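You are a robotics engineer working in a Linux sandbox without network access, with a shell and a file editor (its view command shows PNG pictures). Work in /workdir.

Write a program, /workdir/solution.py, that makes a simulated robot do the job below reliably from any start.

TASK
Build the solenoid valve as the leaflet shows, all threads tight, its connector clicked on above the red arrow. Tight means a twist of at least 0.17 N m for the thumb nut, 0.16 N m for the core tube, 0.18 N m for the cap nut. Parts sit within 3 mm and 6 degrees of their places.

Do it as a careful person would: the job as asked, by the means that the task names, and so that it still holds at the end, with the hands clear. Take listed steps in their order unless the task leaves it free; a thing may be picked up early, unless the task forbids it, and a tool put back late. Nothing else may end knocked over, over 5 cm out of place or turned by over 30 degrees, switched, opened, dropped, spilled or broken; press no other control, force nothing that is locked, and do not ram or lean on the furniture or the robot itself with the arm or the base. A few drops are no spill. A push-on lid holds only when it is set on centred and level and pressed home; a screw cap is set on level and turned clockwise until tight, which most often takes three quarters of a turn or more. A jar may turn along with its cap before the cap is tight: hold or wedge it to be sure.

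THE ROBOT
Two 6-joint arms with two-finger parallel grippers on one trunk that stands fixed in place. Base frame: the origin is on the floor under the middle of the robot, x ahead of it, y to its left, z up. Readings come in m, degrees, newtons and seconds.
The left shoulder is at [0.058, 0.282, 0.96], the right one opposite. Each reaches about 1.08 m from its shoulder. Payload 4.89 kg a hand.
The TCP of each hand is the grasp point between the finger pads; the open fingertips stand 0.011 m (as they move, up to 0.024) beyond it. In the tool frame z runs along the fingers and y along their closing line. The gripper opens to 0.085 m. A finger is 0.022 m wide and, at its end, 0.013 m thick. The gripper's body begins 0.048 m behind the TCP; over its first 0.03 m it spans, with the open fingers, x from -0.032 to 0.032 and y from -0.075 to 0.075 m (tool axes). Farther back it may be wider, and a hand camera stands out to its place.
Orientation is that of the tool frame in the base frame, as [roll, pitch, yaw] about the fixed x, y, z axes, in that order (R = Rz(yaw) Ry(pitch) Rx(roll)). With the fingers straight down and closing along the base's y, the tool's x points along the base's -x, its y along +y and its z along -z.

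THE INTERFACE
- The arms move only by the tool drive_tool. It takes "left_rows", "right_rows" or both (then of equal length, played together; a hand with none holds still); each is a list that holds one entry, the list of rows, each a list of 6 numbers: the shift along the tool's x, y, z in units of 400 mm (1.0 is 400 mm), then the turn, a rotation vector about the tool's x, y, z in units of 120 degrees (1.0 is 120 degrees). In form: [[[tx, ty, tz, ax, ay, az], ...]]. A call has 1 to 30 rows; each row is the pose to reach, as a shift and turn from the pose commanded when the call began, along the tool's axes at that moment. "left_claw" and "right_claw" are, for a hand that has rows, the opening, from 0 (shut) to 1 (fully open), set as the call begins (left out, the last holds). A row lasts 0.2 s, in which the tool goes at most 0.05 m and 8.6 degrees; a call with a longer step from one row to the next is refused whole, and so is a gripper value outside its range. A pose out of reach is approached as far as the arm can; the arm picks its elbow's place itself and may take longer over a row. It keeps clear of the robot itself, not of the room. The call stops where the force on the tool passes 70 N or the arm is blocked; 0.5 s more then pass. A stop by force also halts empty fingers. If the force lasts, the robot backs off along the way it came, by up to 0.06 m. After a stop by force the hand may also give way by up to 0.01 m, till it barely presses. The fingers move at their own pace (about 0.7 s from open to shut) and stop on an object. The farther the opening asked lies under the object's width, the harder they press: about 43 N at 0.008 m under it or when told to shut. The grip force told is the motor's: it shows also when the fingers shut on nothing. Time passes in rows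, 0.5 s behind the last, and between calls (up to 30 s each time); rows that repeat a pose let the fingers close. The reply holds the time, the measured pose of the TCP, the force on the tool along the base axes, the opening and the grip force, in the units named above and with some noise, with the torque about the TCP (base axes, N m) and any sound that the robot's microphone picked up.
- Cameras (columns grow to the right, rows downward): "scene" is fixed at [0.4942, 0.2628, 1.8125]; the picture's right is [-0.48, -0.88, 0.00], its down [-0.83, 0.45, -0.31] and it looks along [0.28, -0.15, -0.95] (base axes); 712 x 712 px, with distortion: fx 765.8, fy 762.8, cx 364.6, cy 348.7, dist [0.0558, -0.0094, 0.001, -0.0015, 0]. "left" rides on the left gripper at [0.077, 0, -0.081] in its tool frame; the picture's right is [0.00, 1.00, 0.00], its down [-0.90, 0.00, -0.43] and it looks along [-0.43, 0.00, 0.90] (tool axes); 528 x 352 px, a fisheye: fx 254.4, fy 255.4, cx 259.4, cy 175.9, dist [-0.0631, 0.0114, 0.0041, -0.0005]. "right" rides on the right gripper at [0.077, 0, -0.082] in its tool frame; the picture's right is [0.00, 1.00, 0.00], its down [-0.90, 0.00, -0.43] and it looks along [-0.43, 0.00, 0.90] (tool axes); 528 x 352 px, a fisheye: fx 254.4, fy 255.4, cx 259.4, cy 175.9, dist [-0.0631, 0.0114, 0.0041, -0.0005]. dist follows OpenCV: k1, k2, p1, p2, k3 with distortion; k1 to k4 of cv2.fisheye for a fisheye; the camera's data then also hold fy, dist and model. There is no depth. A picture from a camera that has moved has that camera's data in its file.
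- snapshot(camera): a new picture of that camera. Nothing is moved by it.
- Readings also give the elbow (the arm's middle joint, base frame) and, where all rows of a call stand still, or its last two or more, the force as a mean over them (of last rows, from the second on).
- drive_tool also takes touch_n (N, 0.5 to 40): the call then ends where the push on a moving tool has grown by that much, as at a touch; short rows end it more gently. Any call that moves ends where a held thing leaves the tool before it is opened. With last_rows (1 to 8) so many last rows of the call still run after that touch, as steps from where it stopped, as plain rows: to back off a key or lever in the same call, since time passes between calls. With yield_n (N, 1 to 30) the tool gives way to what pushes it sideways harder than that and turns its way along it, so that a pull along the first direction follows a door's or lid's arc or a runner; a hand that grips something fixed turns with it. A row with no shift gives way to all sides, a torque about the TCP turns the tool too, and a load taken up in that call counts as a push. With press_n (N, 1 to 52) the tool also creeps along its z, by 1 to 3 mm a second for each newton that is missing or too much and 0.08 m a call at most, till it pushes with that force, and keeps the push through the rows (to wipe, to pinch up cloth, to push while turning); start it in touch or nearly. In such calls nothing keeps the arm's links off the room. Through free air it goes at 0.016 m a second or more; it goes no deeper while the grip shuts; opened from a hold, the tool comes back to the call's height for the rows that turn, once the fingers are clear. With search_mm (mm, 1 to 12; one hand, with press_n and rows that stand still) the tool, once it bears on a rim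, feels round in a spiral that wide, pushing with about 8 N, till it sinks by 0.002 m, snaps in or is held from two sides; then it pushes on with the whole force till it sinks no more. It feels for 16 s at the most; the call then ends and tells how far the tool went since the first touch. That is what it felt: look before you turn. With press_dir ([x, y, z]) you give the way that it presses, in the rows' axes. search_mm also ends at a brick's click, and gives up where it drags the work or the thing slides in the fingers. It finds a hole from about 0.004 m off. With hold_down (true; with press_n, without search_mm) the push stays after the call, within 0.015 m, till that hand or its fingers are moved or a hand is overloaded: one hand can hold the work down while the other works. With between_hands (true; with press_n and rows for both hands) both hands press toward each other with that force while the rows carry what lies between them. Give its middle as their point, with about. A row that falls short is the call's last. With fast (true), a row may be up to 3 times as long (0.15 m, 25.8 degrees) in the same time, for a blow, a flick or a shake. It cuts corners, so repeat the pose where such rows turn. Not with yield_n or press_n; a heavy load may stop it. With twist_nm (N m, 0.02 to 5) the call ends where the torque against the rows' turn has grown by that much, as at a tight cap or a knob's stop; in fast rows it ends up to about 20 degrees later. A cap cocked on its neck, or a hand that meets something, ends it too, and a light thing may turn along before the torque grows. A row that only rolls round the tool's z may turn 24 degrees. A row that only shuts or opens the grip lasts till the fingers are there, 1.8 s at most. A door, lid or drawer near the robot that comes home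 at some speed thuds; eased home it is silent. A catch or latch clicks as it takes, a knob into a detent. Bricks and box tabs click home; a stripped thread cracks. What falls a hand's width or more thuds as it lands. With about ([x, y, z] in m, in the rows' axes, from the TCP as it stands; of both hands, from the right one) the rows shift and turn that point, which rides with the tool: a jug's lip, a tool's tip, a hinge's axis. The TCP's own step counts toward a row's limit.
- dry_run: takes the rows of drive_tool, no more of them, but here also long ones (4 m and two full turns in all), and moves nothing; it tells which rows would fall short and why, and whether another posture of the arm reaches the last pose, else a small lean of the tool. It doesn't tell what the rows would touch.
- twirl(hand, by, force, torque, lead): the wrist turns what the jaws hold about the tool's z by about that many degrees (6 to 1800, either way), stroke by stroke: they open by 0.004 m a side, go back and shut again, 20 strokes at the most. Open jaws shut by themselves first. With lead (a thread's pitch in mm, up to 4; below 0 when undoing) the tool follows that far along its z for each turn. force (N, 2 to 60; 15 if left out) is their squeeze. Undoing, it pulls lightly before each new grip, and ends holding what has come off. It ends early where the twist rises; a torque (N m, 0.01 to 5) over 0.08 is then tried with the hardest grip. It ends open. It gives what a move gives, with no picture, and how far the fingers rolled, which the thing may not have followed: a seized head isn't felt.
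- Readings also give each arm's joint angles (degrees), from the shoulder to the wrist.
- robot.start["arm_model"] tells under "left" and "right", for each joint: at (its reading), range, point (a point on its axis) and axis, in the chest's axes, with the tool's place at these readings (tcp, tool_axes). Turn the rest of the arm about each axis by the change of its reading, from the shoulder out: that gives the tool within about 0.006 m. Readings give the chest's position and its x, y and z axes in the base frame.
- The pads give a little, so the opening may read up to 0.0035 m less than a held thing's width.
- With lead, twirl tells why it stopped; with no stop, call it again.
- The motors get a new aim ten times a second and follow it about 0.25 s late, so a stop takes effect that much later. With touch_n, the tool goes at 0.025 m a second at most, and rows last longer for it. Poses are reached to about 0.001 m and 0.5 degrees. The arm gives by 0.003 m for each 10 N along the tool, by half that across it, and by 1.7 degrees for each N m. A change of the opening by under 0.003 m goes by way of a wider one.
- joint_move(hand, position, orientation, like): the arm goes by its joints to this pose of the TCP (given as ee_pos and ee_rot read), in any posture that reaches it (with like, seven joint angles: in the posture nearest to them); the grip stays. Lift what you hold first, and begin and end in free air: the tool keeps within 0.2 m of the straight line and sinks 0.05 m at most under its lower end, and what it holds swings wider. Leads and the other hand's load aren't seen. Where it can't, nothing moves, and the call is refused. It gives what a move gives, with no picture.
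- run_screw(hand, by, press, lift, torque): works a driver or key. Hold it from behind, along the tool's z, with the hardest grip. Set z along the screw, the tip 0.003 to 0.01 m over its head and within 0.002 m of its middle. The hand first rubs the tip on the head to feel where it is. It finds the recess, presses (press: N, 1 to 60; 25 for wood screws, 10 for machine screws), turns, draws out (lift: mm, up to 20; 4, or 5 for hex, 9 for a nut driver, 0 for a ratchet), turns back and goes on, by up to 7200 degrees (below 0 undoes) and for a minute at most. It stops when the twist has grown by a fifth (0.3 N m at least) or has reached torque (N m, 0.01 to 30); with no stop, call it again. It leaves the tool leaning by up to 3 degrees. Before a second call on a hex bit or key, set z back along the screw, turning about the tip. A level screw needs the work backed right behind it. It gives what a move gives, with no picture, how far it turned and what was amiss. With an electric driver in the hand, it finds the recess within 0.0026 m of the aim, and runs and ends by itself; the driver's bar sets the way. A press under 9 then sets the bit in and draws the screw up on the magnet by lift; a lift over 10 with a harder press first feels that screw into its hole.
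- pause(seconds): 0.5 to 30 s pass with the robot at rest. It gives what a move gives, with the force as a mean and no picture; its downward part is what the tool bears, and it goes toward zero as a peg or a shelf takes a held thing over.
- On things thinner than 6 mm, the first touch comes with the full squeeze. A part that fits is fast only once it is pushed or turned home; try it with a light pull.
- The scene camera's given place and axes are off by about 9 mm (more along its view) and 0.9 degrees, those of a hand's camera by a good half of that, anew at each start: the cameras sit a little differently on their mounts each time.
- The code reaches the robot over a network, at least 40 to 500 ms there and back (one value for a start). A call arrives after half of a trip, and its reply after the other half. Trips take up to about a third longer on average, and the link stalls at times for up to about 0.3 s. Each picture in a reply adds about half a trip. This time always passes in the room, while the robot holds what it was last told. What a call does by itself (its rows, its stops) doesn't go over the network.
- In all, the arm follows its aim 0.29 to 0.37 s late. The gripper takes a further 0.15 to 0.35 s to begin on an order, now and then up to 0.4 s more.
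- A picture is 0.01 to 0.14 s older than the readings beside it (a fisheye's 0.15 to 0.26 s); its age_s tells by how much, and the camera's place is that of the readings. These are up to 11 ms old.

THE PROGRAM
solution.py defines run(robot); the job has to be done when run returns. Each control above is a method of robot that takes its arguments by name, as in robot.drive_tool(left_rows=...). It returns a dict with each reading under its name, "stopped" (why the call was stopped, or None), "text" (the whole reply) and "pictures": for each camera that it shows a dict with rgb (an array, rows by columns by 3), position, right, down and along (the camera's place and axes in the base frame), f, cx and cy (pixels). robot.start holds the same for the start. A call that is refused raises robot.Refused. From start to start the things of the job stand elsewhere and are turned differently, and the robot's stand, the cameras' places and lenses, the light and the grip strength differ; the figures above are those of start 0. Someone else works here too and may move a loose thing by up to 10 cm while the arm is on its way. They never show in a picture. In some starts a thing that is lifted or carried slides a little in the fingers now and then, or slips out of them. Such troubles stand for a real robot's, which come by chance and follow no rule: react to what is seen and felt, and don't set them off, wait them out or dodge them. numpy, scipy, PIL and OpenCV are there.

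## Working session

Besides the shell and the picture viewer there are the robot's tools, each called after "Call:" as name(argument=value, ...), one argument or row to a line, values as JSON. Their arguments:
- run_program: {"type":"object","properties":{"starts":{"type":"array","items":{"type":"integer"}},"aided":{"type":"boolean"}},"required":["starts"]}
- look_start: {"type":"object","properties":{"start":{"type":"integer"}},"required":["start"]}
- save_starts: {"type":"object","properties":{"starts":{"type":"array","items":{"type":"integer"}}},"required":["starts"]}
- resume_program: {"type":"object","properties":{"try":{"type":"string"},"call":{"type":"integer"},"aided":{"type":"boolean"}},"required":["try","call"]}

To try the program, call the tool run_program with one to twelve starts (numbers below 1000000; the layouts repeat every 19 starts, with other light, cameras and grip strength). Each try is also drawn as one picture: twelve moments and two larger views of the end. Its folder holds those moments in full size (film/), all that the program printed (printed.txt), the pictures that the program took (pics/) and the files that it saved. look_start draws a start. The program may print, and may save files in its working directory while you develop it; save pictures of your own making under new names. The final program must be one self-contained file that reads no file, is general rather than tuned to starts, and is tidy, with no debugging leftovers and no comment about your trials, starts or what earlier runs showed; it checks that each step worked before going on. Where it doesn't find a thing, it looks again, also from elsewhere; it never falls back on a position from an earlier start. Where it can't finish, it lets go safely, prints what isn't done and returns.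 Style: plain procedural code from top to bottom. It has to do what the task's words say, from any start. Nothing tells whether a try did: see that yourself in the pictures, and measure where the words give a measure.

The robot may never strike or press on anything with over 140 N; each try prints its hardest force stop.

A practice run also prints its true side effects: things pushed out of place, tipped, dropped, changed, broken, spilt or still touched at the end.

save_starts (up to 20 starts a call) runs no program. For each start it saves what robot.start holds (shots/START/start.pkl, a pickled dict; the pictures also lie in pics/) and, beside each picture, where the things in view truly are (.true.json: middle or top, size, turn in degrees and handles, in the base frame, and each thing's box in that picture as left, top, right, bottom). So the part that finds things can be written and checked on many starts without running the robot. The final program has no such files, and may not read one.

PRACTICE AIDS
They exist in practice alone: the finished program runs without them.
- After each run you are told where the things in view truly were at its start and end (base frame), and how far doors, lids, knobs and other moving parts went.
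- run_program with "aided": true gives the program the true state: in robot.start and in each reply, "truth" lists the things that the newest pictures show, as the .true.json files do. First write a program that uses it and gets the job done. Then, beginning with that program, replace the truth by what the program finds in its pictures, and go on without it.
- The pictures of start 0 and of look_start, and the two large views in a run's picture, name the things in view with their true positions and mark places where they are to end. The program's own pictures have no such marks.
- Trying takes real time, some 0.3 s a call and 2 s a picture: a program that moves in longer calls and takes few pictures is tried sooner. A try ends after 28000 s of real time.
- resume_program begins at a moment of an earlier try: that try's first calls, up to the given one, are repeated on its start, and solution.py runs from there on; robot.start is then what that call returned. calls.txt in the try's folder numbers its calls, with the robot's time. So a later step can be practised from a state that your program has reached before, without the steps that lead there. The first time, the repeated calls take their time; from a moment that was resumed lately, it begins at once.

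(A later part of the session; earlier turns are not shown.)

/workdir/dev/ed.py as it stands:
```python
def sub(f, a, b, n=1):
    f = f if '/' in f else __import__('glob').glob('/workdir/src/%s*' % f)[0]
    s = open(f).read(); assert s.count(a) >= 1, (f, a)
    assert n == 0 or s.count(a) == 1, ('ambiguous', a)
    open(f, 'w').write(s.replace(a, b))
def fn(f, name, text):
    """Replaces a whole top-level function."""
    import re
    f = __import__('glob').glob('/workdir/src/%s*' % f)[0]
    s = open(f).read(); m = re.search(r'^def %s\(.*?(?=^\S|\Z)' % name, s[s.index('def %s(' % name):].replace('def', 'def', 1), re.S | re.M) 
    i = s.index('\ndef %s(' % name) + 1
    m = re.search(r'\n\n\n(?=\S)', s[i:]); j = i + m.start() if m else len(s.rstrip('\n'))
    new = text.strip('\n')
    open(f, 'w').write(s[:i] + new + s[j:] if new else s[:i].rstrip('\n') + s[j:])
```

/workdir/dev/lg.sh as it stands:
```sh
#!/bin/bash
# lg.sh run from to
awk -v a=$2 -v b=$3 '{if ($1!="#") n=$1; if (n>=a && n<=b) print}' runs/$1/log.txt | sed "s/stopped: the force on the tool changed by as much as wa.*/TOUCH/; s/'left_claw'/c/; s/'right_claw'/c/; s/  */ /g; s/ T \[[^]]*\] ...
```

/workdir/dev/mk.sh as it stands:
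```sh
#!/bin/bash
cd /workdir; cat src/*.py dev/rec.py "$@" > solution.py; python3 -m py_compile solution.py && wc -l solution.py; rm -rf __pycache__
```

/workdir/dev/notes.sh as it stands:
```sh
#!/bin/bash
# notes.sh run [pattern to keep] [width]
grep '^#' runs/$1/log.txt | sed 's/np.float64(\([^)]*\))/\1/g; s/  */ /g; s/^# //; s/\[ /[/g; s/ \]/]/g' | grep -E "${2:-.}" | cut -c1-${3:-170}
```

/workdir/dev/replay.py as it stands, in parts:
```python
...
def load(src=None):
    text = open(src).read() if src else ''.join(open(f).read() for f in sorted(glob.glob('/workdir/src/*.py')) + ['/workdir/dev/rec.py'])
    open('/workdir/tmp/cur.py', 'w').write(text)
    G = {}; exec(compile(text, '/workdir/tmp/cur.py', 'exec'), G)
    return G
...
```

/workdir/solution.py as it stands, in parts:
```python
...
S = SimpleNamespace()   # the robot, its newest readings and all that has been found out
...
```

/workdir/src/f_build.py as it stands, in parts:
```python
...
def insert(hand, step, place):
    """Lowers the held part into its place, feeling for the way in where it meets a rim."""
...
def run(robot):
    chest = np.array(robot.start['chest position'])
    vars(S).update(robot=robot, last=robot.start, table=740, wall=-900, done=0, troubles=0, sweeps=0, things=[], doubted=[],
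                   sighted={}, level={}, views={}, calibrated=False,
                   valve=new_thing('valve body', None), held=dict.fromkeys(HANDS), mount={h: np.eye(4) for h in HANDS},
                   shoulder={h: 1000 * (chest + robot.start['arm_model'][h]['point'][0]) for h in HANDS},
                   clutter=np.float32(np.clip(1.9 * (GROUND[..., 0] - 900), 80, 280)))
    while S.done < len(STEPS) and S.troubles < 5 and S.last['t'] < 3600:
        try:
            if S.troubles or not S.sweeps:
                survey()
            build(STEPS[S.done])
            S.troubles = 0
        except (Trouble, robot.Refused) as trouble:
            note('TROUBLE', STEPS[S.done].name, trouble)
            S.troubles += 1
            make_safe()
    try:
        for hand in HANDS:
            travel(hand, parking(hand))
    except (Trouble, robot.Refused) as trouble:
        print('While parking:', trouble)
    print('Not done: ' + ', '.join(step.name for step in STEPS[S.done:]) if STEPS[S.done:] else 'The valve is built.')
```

```bash
cd /workdir; export OMP_NUM_THREADS=1; grep ' seen ' tmp/m11.txt | head -n 14 | cut -c1-130; python3 - <<'E'
import json
for k in range(19):
    T=json.load(open('/workdir/shots/%d/pics/000_scene.true.json'%k))['things']
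    print(k,[(t['name'],t['centre'][:2]) for t in T if t['centre'][0]>0.97 and t['size'][0]<0.1 or abs(t['centre'][1])>0.5 and t['size'][0]<0.1])
E
```

```text
  [33] seen valve body 0.57 [779.89 -46.04 740.  ] -97 0 <true [780. -51. 740.] yaw -97 tilt 0>
  [67] seen strainer 0.87 [690.21 -91.77 740.  ] 0 0 <true [690. -92. 740.] yaw -147 tilt 0>
  [67] seen core tube 0.86 [ 867.87 -238.24  740.  ] 0 0 <true [ 868. -238.  740.] yaw 24 tilt 0>
  [67] seen bonnet 0.83 [771.98 142.94 740.  ] -5 0 <true [772. 143. 740.] yaw 175 tilt 0>
  [67] seen thumb nut 0.81 [942.53  29.16 740.  ] 0 0 <true [943.  29. 740.] yaw -94 tilt 0>
  [67] seen thumb nut 0.79 [712.02 211.88 740.  ] 0 0 <true [712. 212. 740.] yaw 117 tilt 0>
  [67] seen coil ring 0.79 [ 754.05 -281.04  740.  ] 0 0 <true [ 754. -281.  740.] yaw -55 tilt 0>
  [67] seen coil 0.76 [ 931.2 -143.6  740. ] -20 0 <true [ 932. -143.  740.] yaw -20 tilt 0>
  [67] seen cap nut 0.75 [ 675.   -256.77  740.  ] 0 0 <true [ 675. -257.  740.] yaw -106 tilt 0>
  [67] seen large spring 0.73 [785.96 252.1  740.  ] 0 0 <true [786. 252. 740.] yaw 171 tilt 0>
  [67] seen small spring 0.69 [ 800.09 -272.28  740.  ] 0 0 <true [ 800. -272.  740.] yaw -19 tilt 0>
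  [67] seen diaphragm 0.64 [879.7   -8.01 740.  ] 0 0 <true [880.  -8. 740.] yaw -70 tilt 0>
  [67] seen connector 0.5 [ 983.75 -275.41  740.  ] 59 0 <true [ 984. -275.  740.] yaw 59 tilt 0>
  [226] TROUBLE plunger the plunger has not been seen 
0 []
1 []
2 [('plunger', [1.052, -0.388])]
3 [('cap nut', [1.037, -0.392])]
4 []
5 []
6 []
7 []
8 [('strainer', [1.01, 0.152]), ('large spring', [1.014, 0.208]), ('cap nut', [0.787, -0.512])]
9 []
10 [('coil ring', [1.034, -0.27]), ('connector', [1.007, -0.338])]
11 [('plunger', [1.099, -0.252]), ('connector', [0.989, -0.278])]
12 [('cap nut', [1.023, -0.2]), ('connector', [1.003, -0.282])]
13 []
14 []
15 []
16 [('valve coil', [0.87, -0.583]), ('coil ring', [0.759, -0.531])]
17 []
18 [('core tube', [1.026, -0.289])]
```

```bash
cd /workdir; python3 - <<'E'
import sys; sys.path.insert(0,'dev')
from ed import *
sub('f',"S.troubles < 5 and S.last['t'] < 3600","S.troubles < 3 and S.last['t'] < 3000")
E
dev/mk.sh
```

```text
1512 solution.py
```

Call:
run_program(
  starts=[20,21,22,24,27,29,30,31,32,34,35,36],
  aided=true,
)

```text
start 20: the program ran to its end; ended at 2644 s after 636 calls; force stops 0; side effects: none; picture: runs/016_start20/film.png
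truly, at the start (base frame, m): valve body middle [0.825, 0.127, 0.77], turned -159.0 degrees; strainer middle [0.87, 0.237, 0.748], turned -88.0 degrees; diaphragm middle [0.841, 0.305, 0.748], turned 101.0 degrees; large spring middle [0.761, 0.287, 0.748], turned -103.0 degrees; valve bonnet middle [0.826, 0.466, 0.755], turned 20.0 degrees; plunger middle [0.642, 0.194, 0.759], turned -19.0 degrees; small spring middle [0.801, -0.159, 0.747], turned 91.0 degrees; valve coil middle [0.652, -0.016, 0.761], turned -141.0 degrees; coil ring middle [0.848, -0.287, 0.744], turned -96.0 degrees; thumb nut middle [0.7, 0.392, 0.751], turned -27.0 degrees; thumb nut middle [0.793, -0.116, 0.751], turned -27.0 degrees; core tube middle [0.731, -0.101, 0.777], turned -75.0 degrees; cap nut middle [0.719, -0.409, 0.747], turned 93.0 degrees; connector middle [0.666, -0.222, 0.755], turned 19.0 degrees
truly, at the end (base frame, m): valve body middle [0.824, 0.127, 0.77], turned -159.0 degrees; valve bonnet middle [0.824, 0.126, 0.795], turned 21.0 degrees; valve coil middle [0.652, -0.016, 0.761], turned -141.0 degrees; coil ring middle [0.848, -0.287, 0.744], turned -96.0 degrees; thumb nut middle [0.869, 0.144, 0.799], turned -56.0 degrees; thumb nut middle [0.78, 0.11, 0.799], turned -48.0 degrees; core tube middle [0.824, 0.126, 0.839], turned -66.0 degrees; cap nut middle [0.719, -0.409, 0.747], turned 93.0 degrees; connector middle [0.666, -0.222, 0.755], turned 19.0 degrees
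While setting down: the bonnet is not in the fingers
While setting down: the thumb nut is not in the fingers
Not done: core tube, coil, coil ring, cap nut, connector

start 21: the simulator could not run this start; take another

start 22: the program ran to its end; ended at 2537 s after 642 calls; force stops 0; side effects: none; picture: runs/016_start22/film.png
truly, at the start (base frame, m): valve body middle [0.8, 0.173, 0.77], turned 91.0 degrees; strainer middle [0.719, 0.278, 0.748], turned -83.0 degrees; diaphragm middle [0.946, 0.248, 0.748], turned 175.0 degrees; large spring middle [0.85, 0.297, 0.748], turned 121.0 degrees; valve bonnet middle [0.919, 0.428, 0.755], turned 40.0 degrees; plunger middle [0.904, -0.055, 0.759], turned -23.0 degrees; small spring middle [0.826, -0.161, 0.747], turned -117.0 degrees; valve coil middle [0.901, -0.204, 0.761], turned -154.0 degrees; coil ring middle [0.75, -0.313, 0.744], turned -136.0 degrees; thumb nut middle [0.708, 0.122, 0.751], turned 145.0 degrees; thumb nut middle [0.692, 0.322, 0.751], turned 167.0 degrees; core tube middle [0.793, -0.048, 0.777], turned -95.0 degrees; cap nut middle [1.037, -0.392, 0.747], turned 56.0 degrees; connector middle [0.804, -0.218, 0.755], turned 163.0 degrees
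truly, at the end (base frame, m): valve body middle [0.8, 0.173, 0.77], turned 90.0 degrees; valve bonnet middle [0.8, 0.173, 0.795], turned 91.0 degrees; valve coil middle [0.814, 0.173, 0.836], turned 87.0 degrees; coil ring middle [0.801, 0.174, 0.862], turned 175.0 degrees; thumb nut middle [0.8, 0.221, 0.799], turned 132.0 degrees; thumb nut middle [0.8, 0.125, 0.799], turned 124.0 degrees; core tube middle [0.8, 0.173, 0.839], turned -103.0 degrees; cap nut middle [0.8, 0.173, 0.874], turned 66.0 degrees; connector middle [0.842, 0.171, 0.842], turned 87.0 degrees
While setting down: the coil is not in the fingers
The valve is built.

start 24: the program ran to its end; ended at 125 s after 59 calls; force stops 0; side effects: none; picture: runs/016_start24/film.png
truly, at the start (base frame, m): valve body middle [0.716, -0.13, 0.77], turned -72.0 degrees; strainer middle [0.645, 0.119, 0.748], turned 139.0 degrees; diaphragm middle [0.852, -0.041, 0.748], turned 146.0 degrees; large spring middle [0.82, 0.241, 0.748], turned -91.0 degrees; valve bonnet middle [0.734, 0.403, 0.755], turned -131.0 degrees; plunger middle [0.776, -0.291, 0.759], turned 150.0 degrees; small spring middle [0.928, -0.263, 0.747], turned -58.0 degrees; valve coil middle [0.923, -0.381, 0.761], turned 59.0 degrees; coil ring middle [0.915, -0.02, 0.744], turned -106.0 degrees; thumb nut middle [0.672, 0.28, 0.751], turned 82.0 degrees; thumb nut middle [0.617, 0.17, 0.751], turned 47.0 degrees; core tube middle [0.68, 0.028, 0.777], turned 0.0 degrees; cap nut middle [0.84, -0.179, 0.747], turned -26.0 degrees; connector middle [0.659, -0.289, 0.755], turned -92.0 degrees
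truly, at the end (base frame, m): valve body middle [0.716, -0.13, 0.77], turned -72.0 degrees; strainer middle [0.645, 0.119, 0.748], turned 139.0 degrees; diaphragm middle [0.852, -0.041, 0.748], turned 146.0 degrees; large spring middle [0.82, 0.241, 0.748], turned -91.0 degrees; valve bonnet middle [0.734, 0.403, 0.755], turned -131.0 degrees; plunger middle [0.776, -0.291, 0.759], turned 150.0 degrees; small spring middle [0.928, -0.263, 0.747], turned -58.0 degrees; valve coil middle [0.923, -0.381, 0.761], turned 59.0 degrees; coil ring middle [0.915, -0.02, 0.744], turned -106.0 degrees; thumb nut middle [0.672, 0.28, 0.751], turned 82.0 degrees; thumb nut middle [0.617, 0.17, 0.751], turned 47.0 degrees; core tube middle [0.68, 0.028, 0.777], turned 0.0 degrees; cap nut middle [0.84, -0.179, 0.747], turned -26.0 degrees; connector middle [0.659, -0.289, 0.755], turned -92.0 degrees
Not done: strainer, diaphragm, large spring, bonnet, thumb nut, thumb nut, plunger, small spring, core tube, coil, coil ring, cap nut, connector

start 27: the program ran to its end; ended at 2029 s after 433 calls; force stops 0; side effects: none; picture: runs/016_start27/film.png
truly, at the start (base frame, m): valve body middle [0.766, -0.006, 0.77], turned 100.0 degrees; strainer middle [1.01, 0.152, 0.748], turned -160.0 degrees; diaphragm middle [0.763, 0.298, 0.748], turned 62.0 degrees; large spring middle [1.014, 0.208, 0.748], turned -174.0 degrees; valve bonnet middle [0.936, 0.043, 0.755], turned -80.0 degrees; plunger middle [0.802, -0.205, 0.759], turned 72.0 degrees; small spring middle [0.685, -0.423, 0.747], turned 117.0 degrees; valve coil middle [0.932, -0.319, 0.761], turned 130.0 degrees; coil ring middle [0.833, -0.345, 0.744], turned 111.0 degrees; thumb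 nut middle [0.846, 0.183, 0.751], turned -13.0 degrees; thumb nut middle [0.885, -0.174, 0.751], turned 164.0 degrees; core tube middle [0.824, -0.28, 0.777], turned 94.0 degrees; cap nut middle [0.787, -0.512, 0.747], turned 100.0 degrees; connector middle [0.93, -0.417, 0.755], turned -34.0 degrees
truly, at the end (base frame, m): valve body middle [0.766, -0.006, 0.77], turned 100.0 degrees; valve bonnet middle [0.766, -0.006, 0.795], turned -80.0 degrees; plunger middle [0.767, -0.006, 0.821], turned 62.0 degrees; valve coil middle [0.779, -0.004, 0.836], turned 97.0 degrees; coil ring middle [0.766, -0.006, 0.862], turned 97.0 degrees; thumb nut middle [0.758, 0.041, 0.799], turned -44.0 degrees; thumb nut middle [0.775, -0.054, 0.799], turned 162.0 degrees; core tube middle [0.766, -0.006, 0.839], turned 87.0 degrees; cap nut middle [0.766, -0.006, 0.874], turned 99.0 degrees; connector middle [0.807, -0.001, 0.842], turned 97.0 degrees
The valve is built.

start 29: the program ran to its end; ended at 1994 s after 376 calls; force stops 0; side effects: none; picture: runs/016_start29/film.png
truly, at the start (base frame, m): valve body middle [0.847, -0.052, 0.77], turned 101.0 degrees; strainer middle [0.912, 0.373, 0.748], turned -16.0 degrees; diaphragm middle [0.714, 0.036, 0.748], turned -50.0 degrees; large spring middle [0.843, 0.28, 0.748], turned 80.0 degrees; valve bonnet middle [0.747, 0.181, 0.755], turned 57.0 degrees; plunger middle [0.712, -0.021, 0.759], turned 37.0 degrees; small spring middle [0.772, 0.085, 0.747], turned -96.0 degrees; valve coil middle [0.749, -0.251, 0.761], turned -159.0 degrees; coil ring middle [1.034, -0.27, 0.744], turned 171.0 degrees; thumb nut middle [0.825, 0.327, 0.751], turned 110.0 degrees; thumb nut middle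 [0.73, 0.314, 0.751], turned -18.0 degrees; core tube middle [0.709, -0.098, 0.777], turned 109.0 degrees; cap nut middle [0.885, -0.375, 0.747], turned -37.0 degrees; connector middle [1.007, -0.338, 0.755], turned 30.0 degrees
truly, at the end (base frame, m): valve body middle [0.83, -0.053, 0.77], turned 101.0 degrees; valve bonnet middle [0.83, -0.054, 0.795], turned 101.0 degrees; plunger middle [0.712, -0.021, 0.759], turned 37.0 degrees; small spring middle [0.772, 0.085, 0.747], turned -96.0 degrees; valve coil middle [0.749, -0.251, 0.761], turned -159.0 degrees; coil ring middle [1.034, -0.27, 0.744], turned 171.0 degrees; thumb nut middle [0.839, -0.1, 0.799], turned 102.0 degrees; thumb nut middle [0.821, -0.006, 0.799], turned -52.0 degrees; core tube middle [0.709, -0.098, 0.777], turned 109.0 degrees; cap nut middle [0.885, -0.375, 0.747], turned -37.0 degrees; connector middle [1.007, -0.338, 0.755], turned 30.0 degrees
Not done: thumb nut, plunger, small spring, core tube, coil, coil ring, cap nut, connector

start 30: the simulator could not run this start; take another

start 31: the simulator could not run this start; take another

start 32: the program ran to its end; ended at 2978 s after 660 calls; force stops 0; side effects: none; picture: runs/016_start32/film.png
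truly, at the start (base frame, m): valve body middle [0.883, -0.017, 0.77], turned 179.0 degrees; strainer middle [0.894, 0.244, 0.748], turned 36.0 degrees; diaphragm middle [0.698, 0.239, 0.748], turned 140.0 degrees; large spring middle [0.836, 0.151, 0.748], turned 49.0 degrees; valve bonnet middle [0.879, 0.403, 0.755], turned 42.0 degrees; plunger middle [0.798, -0.124, 0.759], turned -122.0 degrees; small spring middle [0.743, -0.049, 0.747], turned -150.0 degrees; valve coil middle [0.862, -0.274, 0.761], turned -55.0 degrees; coil ring middle [0.687, -0.043, 0.744], turned 145.0 degrees; thumb nut middle [0.843, 0.076, 0.751], turned -35.0 degrees; thumb nut middle [0.703, 0.047, 0.751], turned -40.0 degrees; core tube middle [0.865, -0.11, 0.777], turned -137.0 degrees; cap nut middle [0.704, -0.194, 0.747], turned 135.0 degrees; connector middle [0.897, -0.192, 0.755], turned 60.0 degrees
truly, at the end (base frame, m): valve body middle [0.832, -0.006, 0.77], turned 156.0 degrees; valve bonnet middle [0.831, -0.007, 0.795], turned -24.0 degrees; valve coil middle [0.838, 0.006, 0.836], turned 153.0 degrees; coil ring middle [0.832, -0.007, 0.862], turned 142.0 degrees; thumb nut middle [0.788, 0.013, 0.799], turned -82.0 degrees; thumb nut middle [0.876, -0.026, 0.799], turned -52.0 degrees; cap nut middle [0.831, -0.007, 0.874], turned 106.0 degrees; connector middle [0.85, 0.031, 0.842], turned 153.0 degrees
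The valve is built.

start 34: the simulator could not run this start; take another

start 35: the simulator could not run this start; take another

start 36: the simulator could not run this start; take another
```

```bash
cd /workdir; ls runs | tail -n 12; for r in 20 22 24 27 29 32; do echo == $r; dev/notes.sh 016_start$r 'TROUBLE|SUSPECT|screwed|drag|pressed' 175; done
```

```text
016_start20
016_start21
016_start22
016_start24
016_start27
016_start29
016_start30
016_start31
016_start32
016_start34
016_start35
016_start36
== 20
[137 344s] TROUBLE bonnet the left hand was stopped: stopped in row 8 (left hand): the held thing left the tool; the commanded pose is now the measured one 
[209 580s] TROUBLE thumb nut the thumb nut is not where it seemed to be 
[302 1050s] screwed thumb nut 2178.0 the twist at the wrist rose to the torque asked for 
[316 1086s] TROUBLE thumb nut the left hand was stopped: stopped in row 12 (left hand): the held thing left the tool; the commanded pose is now the measured one 
[363 1254s] TROUBLE thumb nut the thumb nut is not gripped as meant 
[436 1671s] screwed thumb nut 2178.0 the twist at the wrist rose to the torque asked for 
[545 2309s] screwed core tube 3600.0 None 
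[546 2311s] TROUBLE core tube the core tube does not get tight 
[590 2473s] TROUBLE core tube the core tube has not been seen 
[633 2631s] TROUBLE core tube the core tube has not been seen 
== 22
[248 798s] screwed thumb nut 2167.0 the twist at the wrist rose to the torque asked for 
[290 1082s] screwed thumb nut 2177.0 the twist at the wrist rose to the torque asked for 
[296 1103s] TROUBLE plunger no free way for the right hand 
[427 1639s] screwed core tube 1425.0 the twist at the wrist rose to the torque asked for 
[453 1731s] TROUBLE coil the left hand was stopped: stopped in row 8 (left hand): the held thing left the tool; the commanded pose is now the measured one 
[598 2392s] screwed cap nut 2131.0 the twist at the wrist rose to the torque asked for 
[634 2513s] pressed 14 0.5 [-2.51 0.7 10.07] ['heard: snap'] 
== 24
[11 23s] TROUBLE strainer the left hand fell short of its aim 
[31 67s] TROUBLE strainer the left hand fell short of its aim 
[56 118s] TROUBLE strainer the right hand fell short of its aim 
== 27
[209 854s] screwed thumb nut 2169.0 the twist at the wrist rose to the torque asked for 
[247 1156s] screwed thumb nut 2169.0 the twist at the wrist rose to the torque asked for 
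[318 1478s] screwed core tube 1412.0 the twist at the wrist rose to the torque asked for 
[401 1921s] screwed cap nut 2180.0 the twist at the wrist rose to the torque asked for 
[425 2001s] pressed 14 0.71 [-5.92 -0.99 10.13] ['heard: snap'] 
== 29
[67 164s] drag right 22 180 0 [847.5 -51.37 772.9 -78.81 0.] 
[221 951s] screwed thumb nut 3469.0 the twist at the wrist rose to the torque asked for 
[274 1519s] screwed thumb nut 4680.0 None 
[275 1522s] TROUBLE thumb nut the thumb nut does not get tight 
[324 1767s] screwed thumb nut 585.0 it turns too hard, or the strokes slip, at about 0.20 N m 
[325 1770s] TROUBLE thumb nut the thumb nut does not get tight 
[372 1980s] screwed thumb nut 225.0 it turns too hard, or the strokes slip, at about 0.22 N m 
[373 1982s] TROUBLE thumb nut the thumb nut does not get tight 
== 32
[67 187s] drag right 58 170 -24 [881.96 -16.5 774.98 178.8 -15.] 
[82 274s] drag left 10 150 0 [837.55 -9.55 772.03 -23.54 0.] 
[235 805s] TROUBLE thumb nut the thumb nut is not gripped as meant 
[308 1263s] screwed thumb nut 2168.0 the twist at the wrist rose to the torque asked for 
[359 1616s] screwed thumb nut 2178.0 the twist at the wrist rose to the torque asked for 
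[439 1996s] screwed core tube 1440.0 the twist at the wrist rose to the torque asked for 
[564 2589s] screwed cap nut 2167.0 the twist at the wrist rose to the torque asked for 
[608 2760s] pressed 14 0.3 [-0.32 -1.59 10.16] ['heard: snap'] 
[611 2770s] TROUBLE connector the left hand fell short of its aim 
```

```bash
cd /workdir; ls -la runs/016_start21 runs/016_start30 runs/016_start36 | head -40; tail -n 3 runs/016_start21/log.txt runs/016_start30/log.txt runs/016_start36/log.txt | cut -c1-200; echo; dev/lg.sh 016_start24 4 14 260; dev/lg.sh 016_start24 29 33 260;  dev/lg.sh 016_start24 54 57 260
```

```text
runs/016_start21:
total 9992
drwxr-xr-x  4 agent agent     4096 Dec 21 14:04 .
drwxr-xr-x 41 agent agent     4096 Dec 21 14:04 ..
drwxr-xr-x  2 agent agent     4096 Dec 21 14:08 .link
-rw-r--r--  1 agent agent 10118217 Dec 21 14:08 calls.pkl
-rw-r--r--  1 agent agent     9264 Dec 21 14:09 log.txt
drwxr-xr-x  2 agent agent     4096 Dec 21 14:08 pics
-rw-r--r--  1 agent agent        0 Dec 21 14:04 printed.txt
-rw-r--r--  1 agent agent    75310 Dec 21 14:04 solution.py

runs/016_start30:
total 8468
drwxr-xr-x  4 agent agent    4096 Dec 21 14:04 .
drwxr-xr-x 41 agent agent    4096 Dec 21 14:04 ..
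drwxr-xr-x  2 agent agent    4096 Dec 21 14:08 .link
-rw-r--r--  1 agent agent 8561768 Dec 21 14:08 calls.pkl
-rw-r--r--  1 agent agent    7420 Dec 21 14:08 log.txt
drwxr-xr-x  2 agent agent    4096 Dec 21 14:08 pics
-rw-r--r--  1 agent agent       0 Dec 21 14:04 printed.txt
-rw-r--r--  1 agent agent   75310 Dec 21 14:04 solution.py

runs/016_start36:
total 8212
drwxr-xr-x  4 agent agent    4096 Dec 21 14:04 .
drwxr-xr-x 41 agent agent    4096 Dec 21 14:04 ..
drwxr-xr-x  2 agent agent    4096 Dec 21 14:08 .link
-rw-r--r--  1 agent agent 8298034 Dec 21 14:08 calls.pkl
-rw-r--r--  1 agent agent    8609 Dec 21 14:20 log.txt
drwxr-xr-x  2 agent agent    4096 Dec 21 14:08 pics
-rw-r--r--  1 agent agent       0 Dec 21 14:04 printed.txt
-rw-r--r--  1 agent agent   75310 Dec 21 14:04 solution.py
==> runs/016_start21/log.txt <==
81 194.9 snap r 
# [81 195s] calibrated right [ 765.84 -104.27  740.16] 85.81 [ 3.54  0.4  10.25] [0.74 0.75 0.72 0.74 0.69 0.67 0.74 0.72] <true [ 766. -104.  740.] yaw -94 tilt 0>
# [81 195s] arrow 0 1234 

==> runs/016_start30/log.txt <==
67 150.0 snap r 
# [67 150s] calibrated right [779.71 -51.03 739.87] -97.17 [-0.82 -1.06  2.52] [0.72 0.76 0.73 0.72 0.68 0.64 0.71 0.75] <true [780. -51. 740.] yaw -97 tilt 0>
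# [67 150s] arrow 1208 0 

==> runs/016_start36/log.txt <==
# [67 158s] seen thumb nut 0.31 [780.1  145.74 740.  ] 0 0 <true [780. 146. 740.] yaw -130 tilt 0>
# [67 158s] seen thumb nut 0.28 [875.87 306.52 740.  ] 0 0 <true [875. 306. 740.] yaw 141 tilt 0>
# [67 158s] seen large spring 0.27 [885.81 185.03 740.  ] 0 0 <true [886. 186. 740.] yaw -64 tilt 0>

4 10.0 r {c: 1.0} 13 [310.7 -61.2 -13.2 0. -0. -0. ] -> [ 430.2 -379.9 983. ] [180.0, 0.0, 180.0] F [-0.92, -0.1, -0.08] g 85.2 0.0 
5 14.1 l {c: 1.0} 16 [-229.8 140.8 80.6 -0. -0. -90. ] -> [659.5 518.5 897.8] [179.8, 0.0, -90.2] F [0.69, 0.54, -0.19] g 85.2 0.1 
6 14.1 snap l 
7 17.1 l {c: 1.0} 9 [161.8 -1.1 -2.2 0.2 0. -0.2] -> [659.7 358.4 902.4] [-179.7, -0.1, -89.7] F [0.26, -0.71, -0.27] g 85.2 0.0 
8 17.1 snap l 
9 20.1 l {c: 1.0} 9 [165.1 0.6 2.7 -0.3 -0.1 0.3] -> [659.6 194.8 896.5] [179.8, 0.3, -90.1] F [-0.14, -0.52, -0.08] g 85.2 0.0 
10 20.1 snap l 
11 23.1 l {c: 1.0} 9 [164.8 -0.7 -4.4 0.2 0.3 -0.1] -> [660.3 26. 904.9] [-179.9, -0.1, -90.1] F [0.06, -1.02, 0.38] g 85.2 0.0 
# [11 23s] TROUBLE strainer the left hand fell short of its aim 
12 24.2 l 2 [ 0. -0. -10.1 0. 0. 0. ] -> [660.9 28. 914.6] [-179.9, -0.2, -90.1] F [-0.3, -1.4, 0.2] g 85.2 0.0 
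13 28.5 l {c: 1.0} 16 [-351.4 231.4 -67. -0.2 -0.1 89.9] -> [430.5 380.7 979.2] [-179.8, -0.1, -179.8] F [-0.71, 0.67, 0.02] g 85.2 0.0 
14 31.9 r {c: 1.0} 13 [-309.9 60. 12.9 0. -0. -0. ] -> [ 741.7 -323.2 970.2] [180.0, 0.0, 180.0] F [0.66, 0.04, 0.17] g 85.2 0.0 
29 62.1 l {c: 1.0} 10 [188.9 0.4 0.6 0. -0. -0.2] -> [851.5 478.7 900.6] [180.0, 0.0, 89.8] F [0.07, 0.64, -0.06] g 85.2 0.1 
30 62.1 snap l 
31 66.8 l {c: 1.0} 17 [-100.2 -421.2 -79.4 -0. 0. -90.2] -> [434.8 376.7 978.1] [179.8, -0.2, -179.9] F [-0.92, -0.04, 0.12] g 85.2 0.1 
# [31 67s] TROUBLE strainer the left hand fell short of its aim 
32 70.3 r {c: 1.0} 13 [-311.1 56.7 13.3 0. -0. -0. ] -> [ 740.5 -319.1 966.3] [180.0, 0.0, 180.0] F [0.65, 0.17, 0.35] g 85.2 0.0 
33 70.3 snap r 
# [33 70s] wall -601.0 0.62 0.15 
54 115.3 r {c: 1.0} 8 [142.4 0.4 -4.4 0.3 0.2 0. ] -> [ 658.9 -170.5 898.6] [-179.9, 0.1, 90.0] F [0.11, 0.64, 0.09] g 85.2 0.0 
55 115.3 snap r 
56 118.2 r {c: 1.0} 8 [140.5 1.1 -1.6 -0.1 0.1 -0. ] -> [661.2 -35.4 902.9] [-179.9, 0.0, 90.0] F [-0.09, 0.71, 0.17] g 85.2 0.1 
# [56 118s] TROUBLE strainer the right hand fell short of its aim 
57 119.4 r 2 [ 0. -0. -12.1 0. 0. 0. ] -> [661.4 -34.3 914.2] [-179.9, 0.0, 90.0] F [0.1, 0.9, 0.5] g 85.2 0.0 
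```

```bash
cd /workdir; dev/lg.sh 016_start20 518 547 230 | cut -c1-230; dev/lg.sh 016_start29 186 224 230 | grep 'twirl\|#' | cut -c1-250
```

```text
518 1944.3 twirl l {'by': 360, 'lead': 1.0, 'torque': 0.26} -> [825. 125.9 853.3] [-179.9, -0.3, 140.0] F [0.01, -0.33, -0.1] g 29.1 0.0 fingers rolled: 360.0 | strokes: 4 
519 1946.4 l 3 [ 1.7 -0.3 0. 0. 0. 0. ] -> [823.6 126.6 853.6] [-179.9, -0.3, 140.0] F [0.4, 0.2, -0.4] g 29.1 0.0 
520 1977.1 twirl l {'by': 360, 'lead': 1.0, 'torque': 0.26} -> [824.2 126.5 852.4] [-179.8, -0.5, 140.0] F [-0.12, -0.17, -0.16] g 29.1 0.0 fingers rolled: 360.0 | strokes: 4 
521 1979.1 l {'touch_n': 6} 2 [ 0. -0. -1.2 0. 0. 0. ] -> [824.2 126.5 853.4] [-179.8, -0.5, 140.0] F [-0.3, 0.1, 0.0] g 29.1 0.0 
522 1981.2 l 3 [ 0.4 -0.2 0. 0. 0. 0. ] -> [823.3 126.9 854. ] [-179.8, -0.5, 140.0] F [0.1, 0.1, 0.5] g 29.1 0.0 
523 2011.7 twirl l {'by': 360, 'lead': 1.0, 'torque': 0.26} -> [824.5 126.1 853.6] [-179.9, -0.8, 140.4] F [0.2, -0.31, -0.05] g 29.1 0.0 fingers rolled: 360.0 | strokes: 4 
524 2013.9 l 3 [ 0.7 -0.1 0. 0. 0. 0. ] -> [823.3 126.6 854.3] [-179.9, -0.8, 140.4] F [0.1, -0.3, -0.5] g 29.1 0.1 
525 2044.5 twirl l {'by': 360, 'lead': 1.0, 'torque': 0.26} -> [824.6 126.3 853.2] [-179.9, -1.2, 140.4] F [-0.09, -0.03, -0.07] g 29.1 0.0 fingers rolled: 360.0 | strokes: 4 
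526 2046.6 l 3 [ 0.7 -0.2 0. 0. 0. 0. ] -> [823.7 126. 853.2] [-179.9, -1.2, 140.4] F [1.7, -0.4, 1.0] g 29.1 0.0 
527 2048.7 l 3 [0.4 0.3 0. 0. 0. 0. ] -> [823.4 127.1 853.8] [-179.9, -1.2, 140.4] F [-0.3, -0.2, 0.9] g 29.1 0.1 
528 2101.5 twirl l {'by': 360, 'lead': 1.0, 'torque': 0.26} -> [823.9 126.6 854.8] [-179.2, -1.1, 131.4] F [-0.1, -0.19, 0.15] g 29.1 0.0 fingers rolled: 360.0 | strokes: 7 
529 2103.5 l {'touch_n': 6} 2 [-0. 0. 1.2 0. 0. 0. ] -> [823.4 126.6 853.4] [-179.2, -1.1, 131.4] F [-0.2, -1.4, -0.3] g 29.1 0.1 
530 2146.5 twirl l {'by': 360, 'lead': 1.0, 'torque': 0.26} -> [824. 125.9 854.2] [-178.2, 0.5, 69.2] F [-0.23, -0.66, -0.13] g 29.1 0.2 fingers rolled: 360.0 | strokes: 6 
531 2148.6 l 3 [ 0.4 -0.5 0. 0. 0. 0. ] -> [824.9 126.6 853.7] [-178.2, 0.5, 69.2] F [0.0, 0.7, -0.3] g 29.1 0.1 
532 2150.6 l 3 [-0.4 -1.4 0. 0. 0. 0. ] -> [823.3 126.4 853.7] [-178.2, 0.5, 69.2] F [0.1, -0.1, 0.4] g 29.1 0.0 
533 2197.1 twirl l {'by': 360, 'lead': 1.0, 'torque': 0.26} -> [824.7 126.3 854.9] [179.0, -0.5, -112.1] F [-0.62, -0.66, 0.06] g 29.1 0.0 fingers rolled: 360.0 | strokes: 5 
534 2199.1 l {'touch_n': 6} 2 [-0. -0. 1.3 0. 0. 0. ] -> [824.9 125.9 852.8] [179.0, -0.5, -112.1] F [-0.8, 0.4, 0.5] g 29.1 0.1 
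535 2201.1 l 3 [-0.2 1.6 0. 0. 0. 0. ] -> [823.3 126.6 853.7] [179.0, -0.5, -112.1] F [-0.5, 1.0, -0.6] g 29.1 0.1 
536 2224.9 twirl l {'by': 360, 'lead': 1.0, 'torque': 0.26} -> [824.2 123.9 854. ] [-178.3, 0.2, 68.0] F [-1.49, -0.46, 0.2] g 29.1 0.1 fingers rolled: 360.0 | strokes: 3 
537 2227.0 l 3 [ 2.4 -1.7 0. 0. 0. 0. ] -> [823.5 126. 853.9] [-178.3, 0.2, 68.0] F [0.6, -0.1, 0.3] g 29.1 0.0 
538 2229.1 l 3 [ 0.4 -0.2 0. 0. 0. 0. ] -> [822.3 127.2 853.7] [-178.3, 0.2, 68.0] F [0.1, 0.1, 0.6] g 29.1 0.1 
539 2231.2 l 3 [ 0. 1.3 -0. 0. 0. 0. ] -> [824.3 126.1 853.6] [-178.3, 0.2, 68.0] F [-0.9, -0.6, -0.1] g 29.1 0.1 
540 2233.2 l 3 [ 0.2 -0.6 0. 0. 0. 0. ] -> [824.1 126.6 853.3] [-178.3, 0.2, 68.0] F [1.0, -0.2, -0.1] g 29.1 0.0 
541 2278.5 twirl l {'by': 360, 'lead': 1.0, 'torque': 0.26} -> [824.9 126. 853.8] [178.9, -0.1, -113.2] F [-0.63, -0.28, 0.07] g 29.1 0.2 fingers rolled: 360.0 | strokes: 5 
542 2280.6 l 3 [-0.1 1.6 0. 0. 0. 0. ] -> [822.6 126.9 853.7] [178.9, -0.1, -113.2] F [-0.2, 0.2, 1.7] g 29.1 0.0 
543 2282.8 l 3 [-0.1 -0.5 -0. 0. 0. 0. ] -> [824.2 126. 854.9] [178.9, -0.1, -113.2] F [0.0, 0.1, -0.1] g 29.1 0.1 
544 2284.8 l 3 [-0.2 0.6 0. 0. 0. 0. ] -> [823.1 126.4 854. ] [178.9, -0.1, -113.2] F [1.7, 0.5, -0.3] g 29.1 0.1 
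545 2308.9 twirl l {'by': 360, 'lead': 1.0, 'torque': 0.26} -> [824.5 125.1 854.7] [-178.7, 0.1, 66.7] F [-1.0, -0.32, 0.07] g 29.1 0.0 fingers rolled: 360.0 | strokes: 3 
# [545 2309s] screwed core tube 3600.0 None 
546 2311.4 l {c: 0.471} 3 [0. 0. 0. 0. 0. 0.] -> [824.5 125.1 854.8] [-178.7, 0.1, 66.7] F [-0.2, 0.1, 0.02] g 40.0 0.0 
# [546 2311s] TROUBLE core tube the core tube does not get tight 
547 2314.1 l 6 [ -0.1 -1.4 -60.2 0. 0. 0. ] -> [825.1 124.6 915.5] [-178.7, 0.1, 66.7] F [0.3, -0.5, 0.2] g 40.0 0.1 
# [193 573s] down thumb nut aimed [-0.13 0.34] at [-0.13 0.64] over stop 0.2 [ 0. 0.6 -0.1] True 
196 599.2 twirl l {'by': 360, 'lead': 1.0, 'torque': 0.26} -> [821.3 -6.4 825.4] [-179.9, 0.3, 9.7] F [0.16, -0.1, 0.05] g 37.7 0.1 fingers rolled: 360.0 | strokes: 3 
201 637.8 twirl l {'by': 360, 'lead': 1.0, 'torque': 0.26} -> [821. -6.2 826. ] [179.8, 0.1, 9.6] F [0.2, 0.07, 0.03] g 37.7 0.1 fingers rolled: 360.0 | strokes: 3 
202 668.1 twirl l {'by': 360, 'lead': 1.0, 'torque': 0.26} -> [821.5 -6.3 824.8] [-179.8, -0.1, 9.4] F [-0.08, -0.03, 0.07] g 37.7 0.1 fingers rolled: 360.0 | strokes: 3 
205 702.0 twirl l {'by': 360, 'lead': 1.0, 'torque': 0.26} -> [822.2 -5.5 825.7] [-180.0, -0.1, 9.3] F [0.0, -0.09, -0.08] g 37.7 0.1 fingers rolled: 360.0 | strokes: 3 
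208 736.4 twirl l {'by': 360, 'lead': 1.0, 'torque': 0.26} -> [821.5 -6.1 825.2] [179.7, 0.0, 9.3] F [0.33, -0.1, 0.11] g 37.7 0.0 fingers rolled: 360.0 | strokes: 3 
211 770.0 twirl l {'by': 360, 'lead': 1.0, 'torque': 0.26} -> [820.9 -6.2 826. ] [179.7, 0.2, 9.3] F [0.22, -0.06, 0.17] g 37.7 0.0 fingers rolled: 360.0 | strokes: 3 
212 814.1 twirl l {'by': 360, 'lead': 1.0, 'torque': 0.26} -> [821.8 -6.1 824.7] [179.8, 0.9, 8.9] F [-0.05, -0.01, 0.16] g 36.9 0.0 fingers rolled: 360.0 | strokes: 5 
217 865.8 twirl l {'by': 360, 'lead': 1.0, 'torque': 0.26} -> [821. -6.3 826.9] [-179.8, 0.6, 8.3] F [-0.14, -0.09, -0.02] g 38.2 0.0 fingers rolled: 360.0 | strokes: 5 
218 909.0 twirl l {'by': 360, 'lead': 1.0, 'torque': 0.26} -> [821.1 -6.3 826.4] [-179.8, 0.5, 8.3] F [0.11, 0.09, -0.15] g 38.2 0.0 fingers rolled: 360.0 | strokes: 5 
221 950.7 twirl l {'by': 360, 'lead': 1.0, 'torque': 0.26} -> [821.7 -6.9 826.5] [179.8, -1.0, 138.2] F [-0.1, -0.14, 0.04] g 38.1 0.1 fingers rolled: 229.0 | strokes: 4 | stopped: the twist at the wrist rose to the torque asked f
# [221 951s] screwed thumb nut 3469.0 the twist at the wrist rose to the torque asked for 
```

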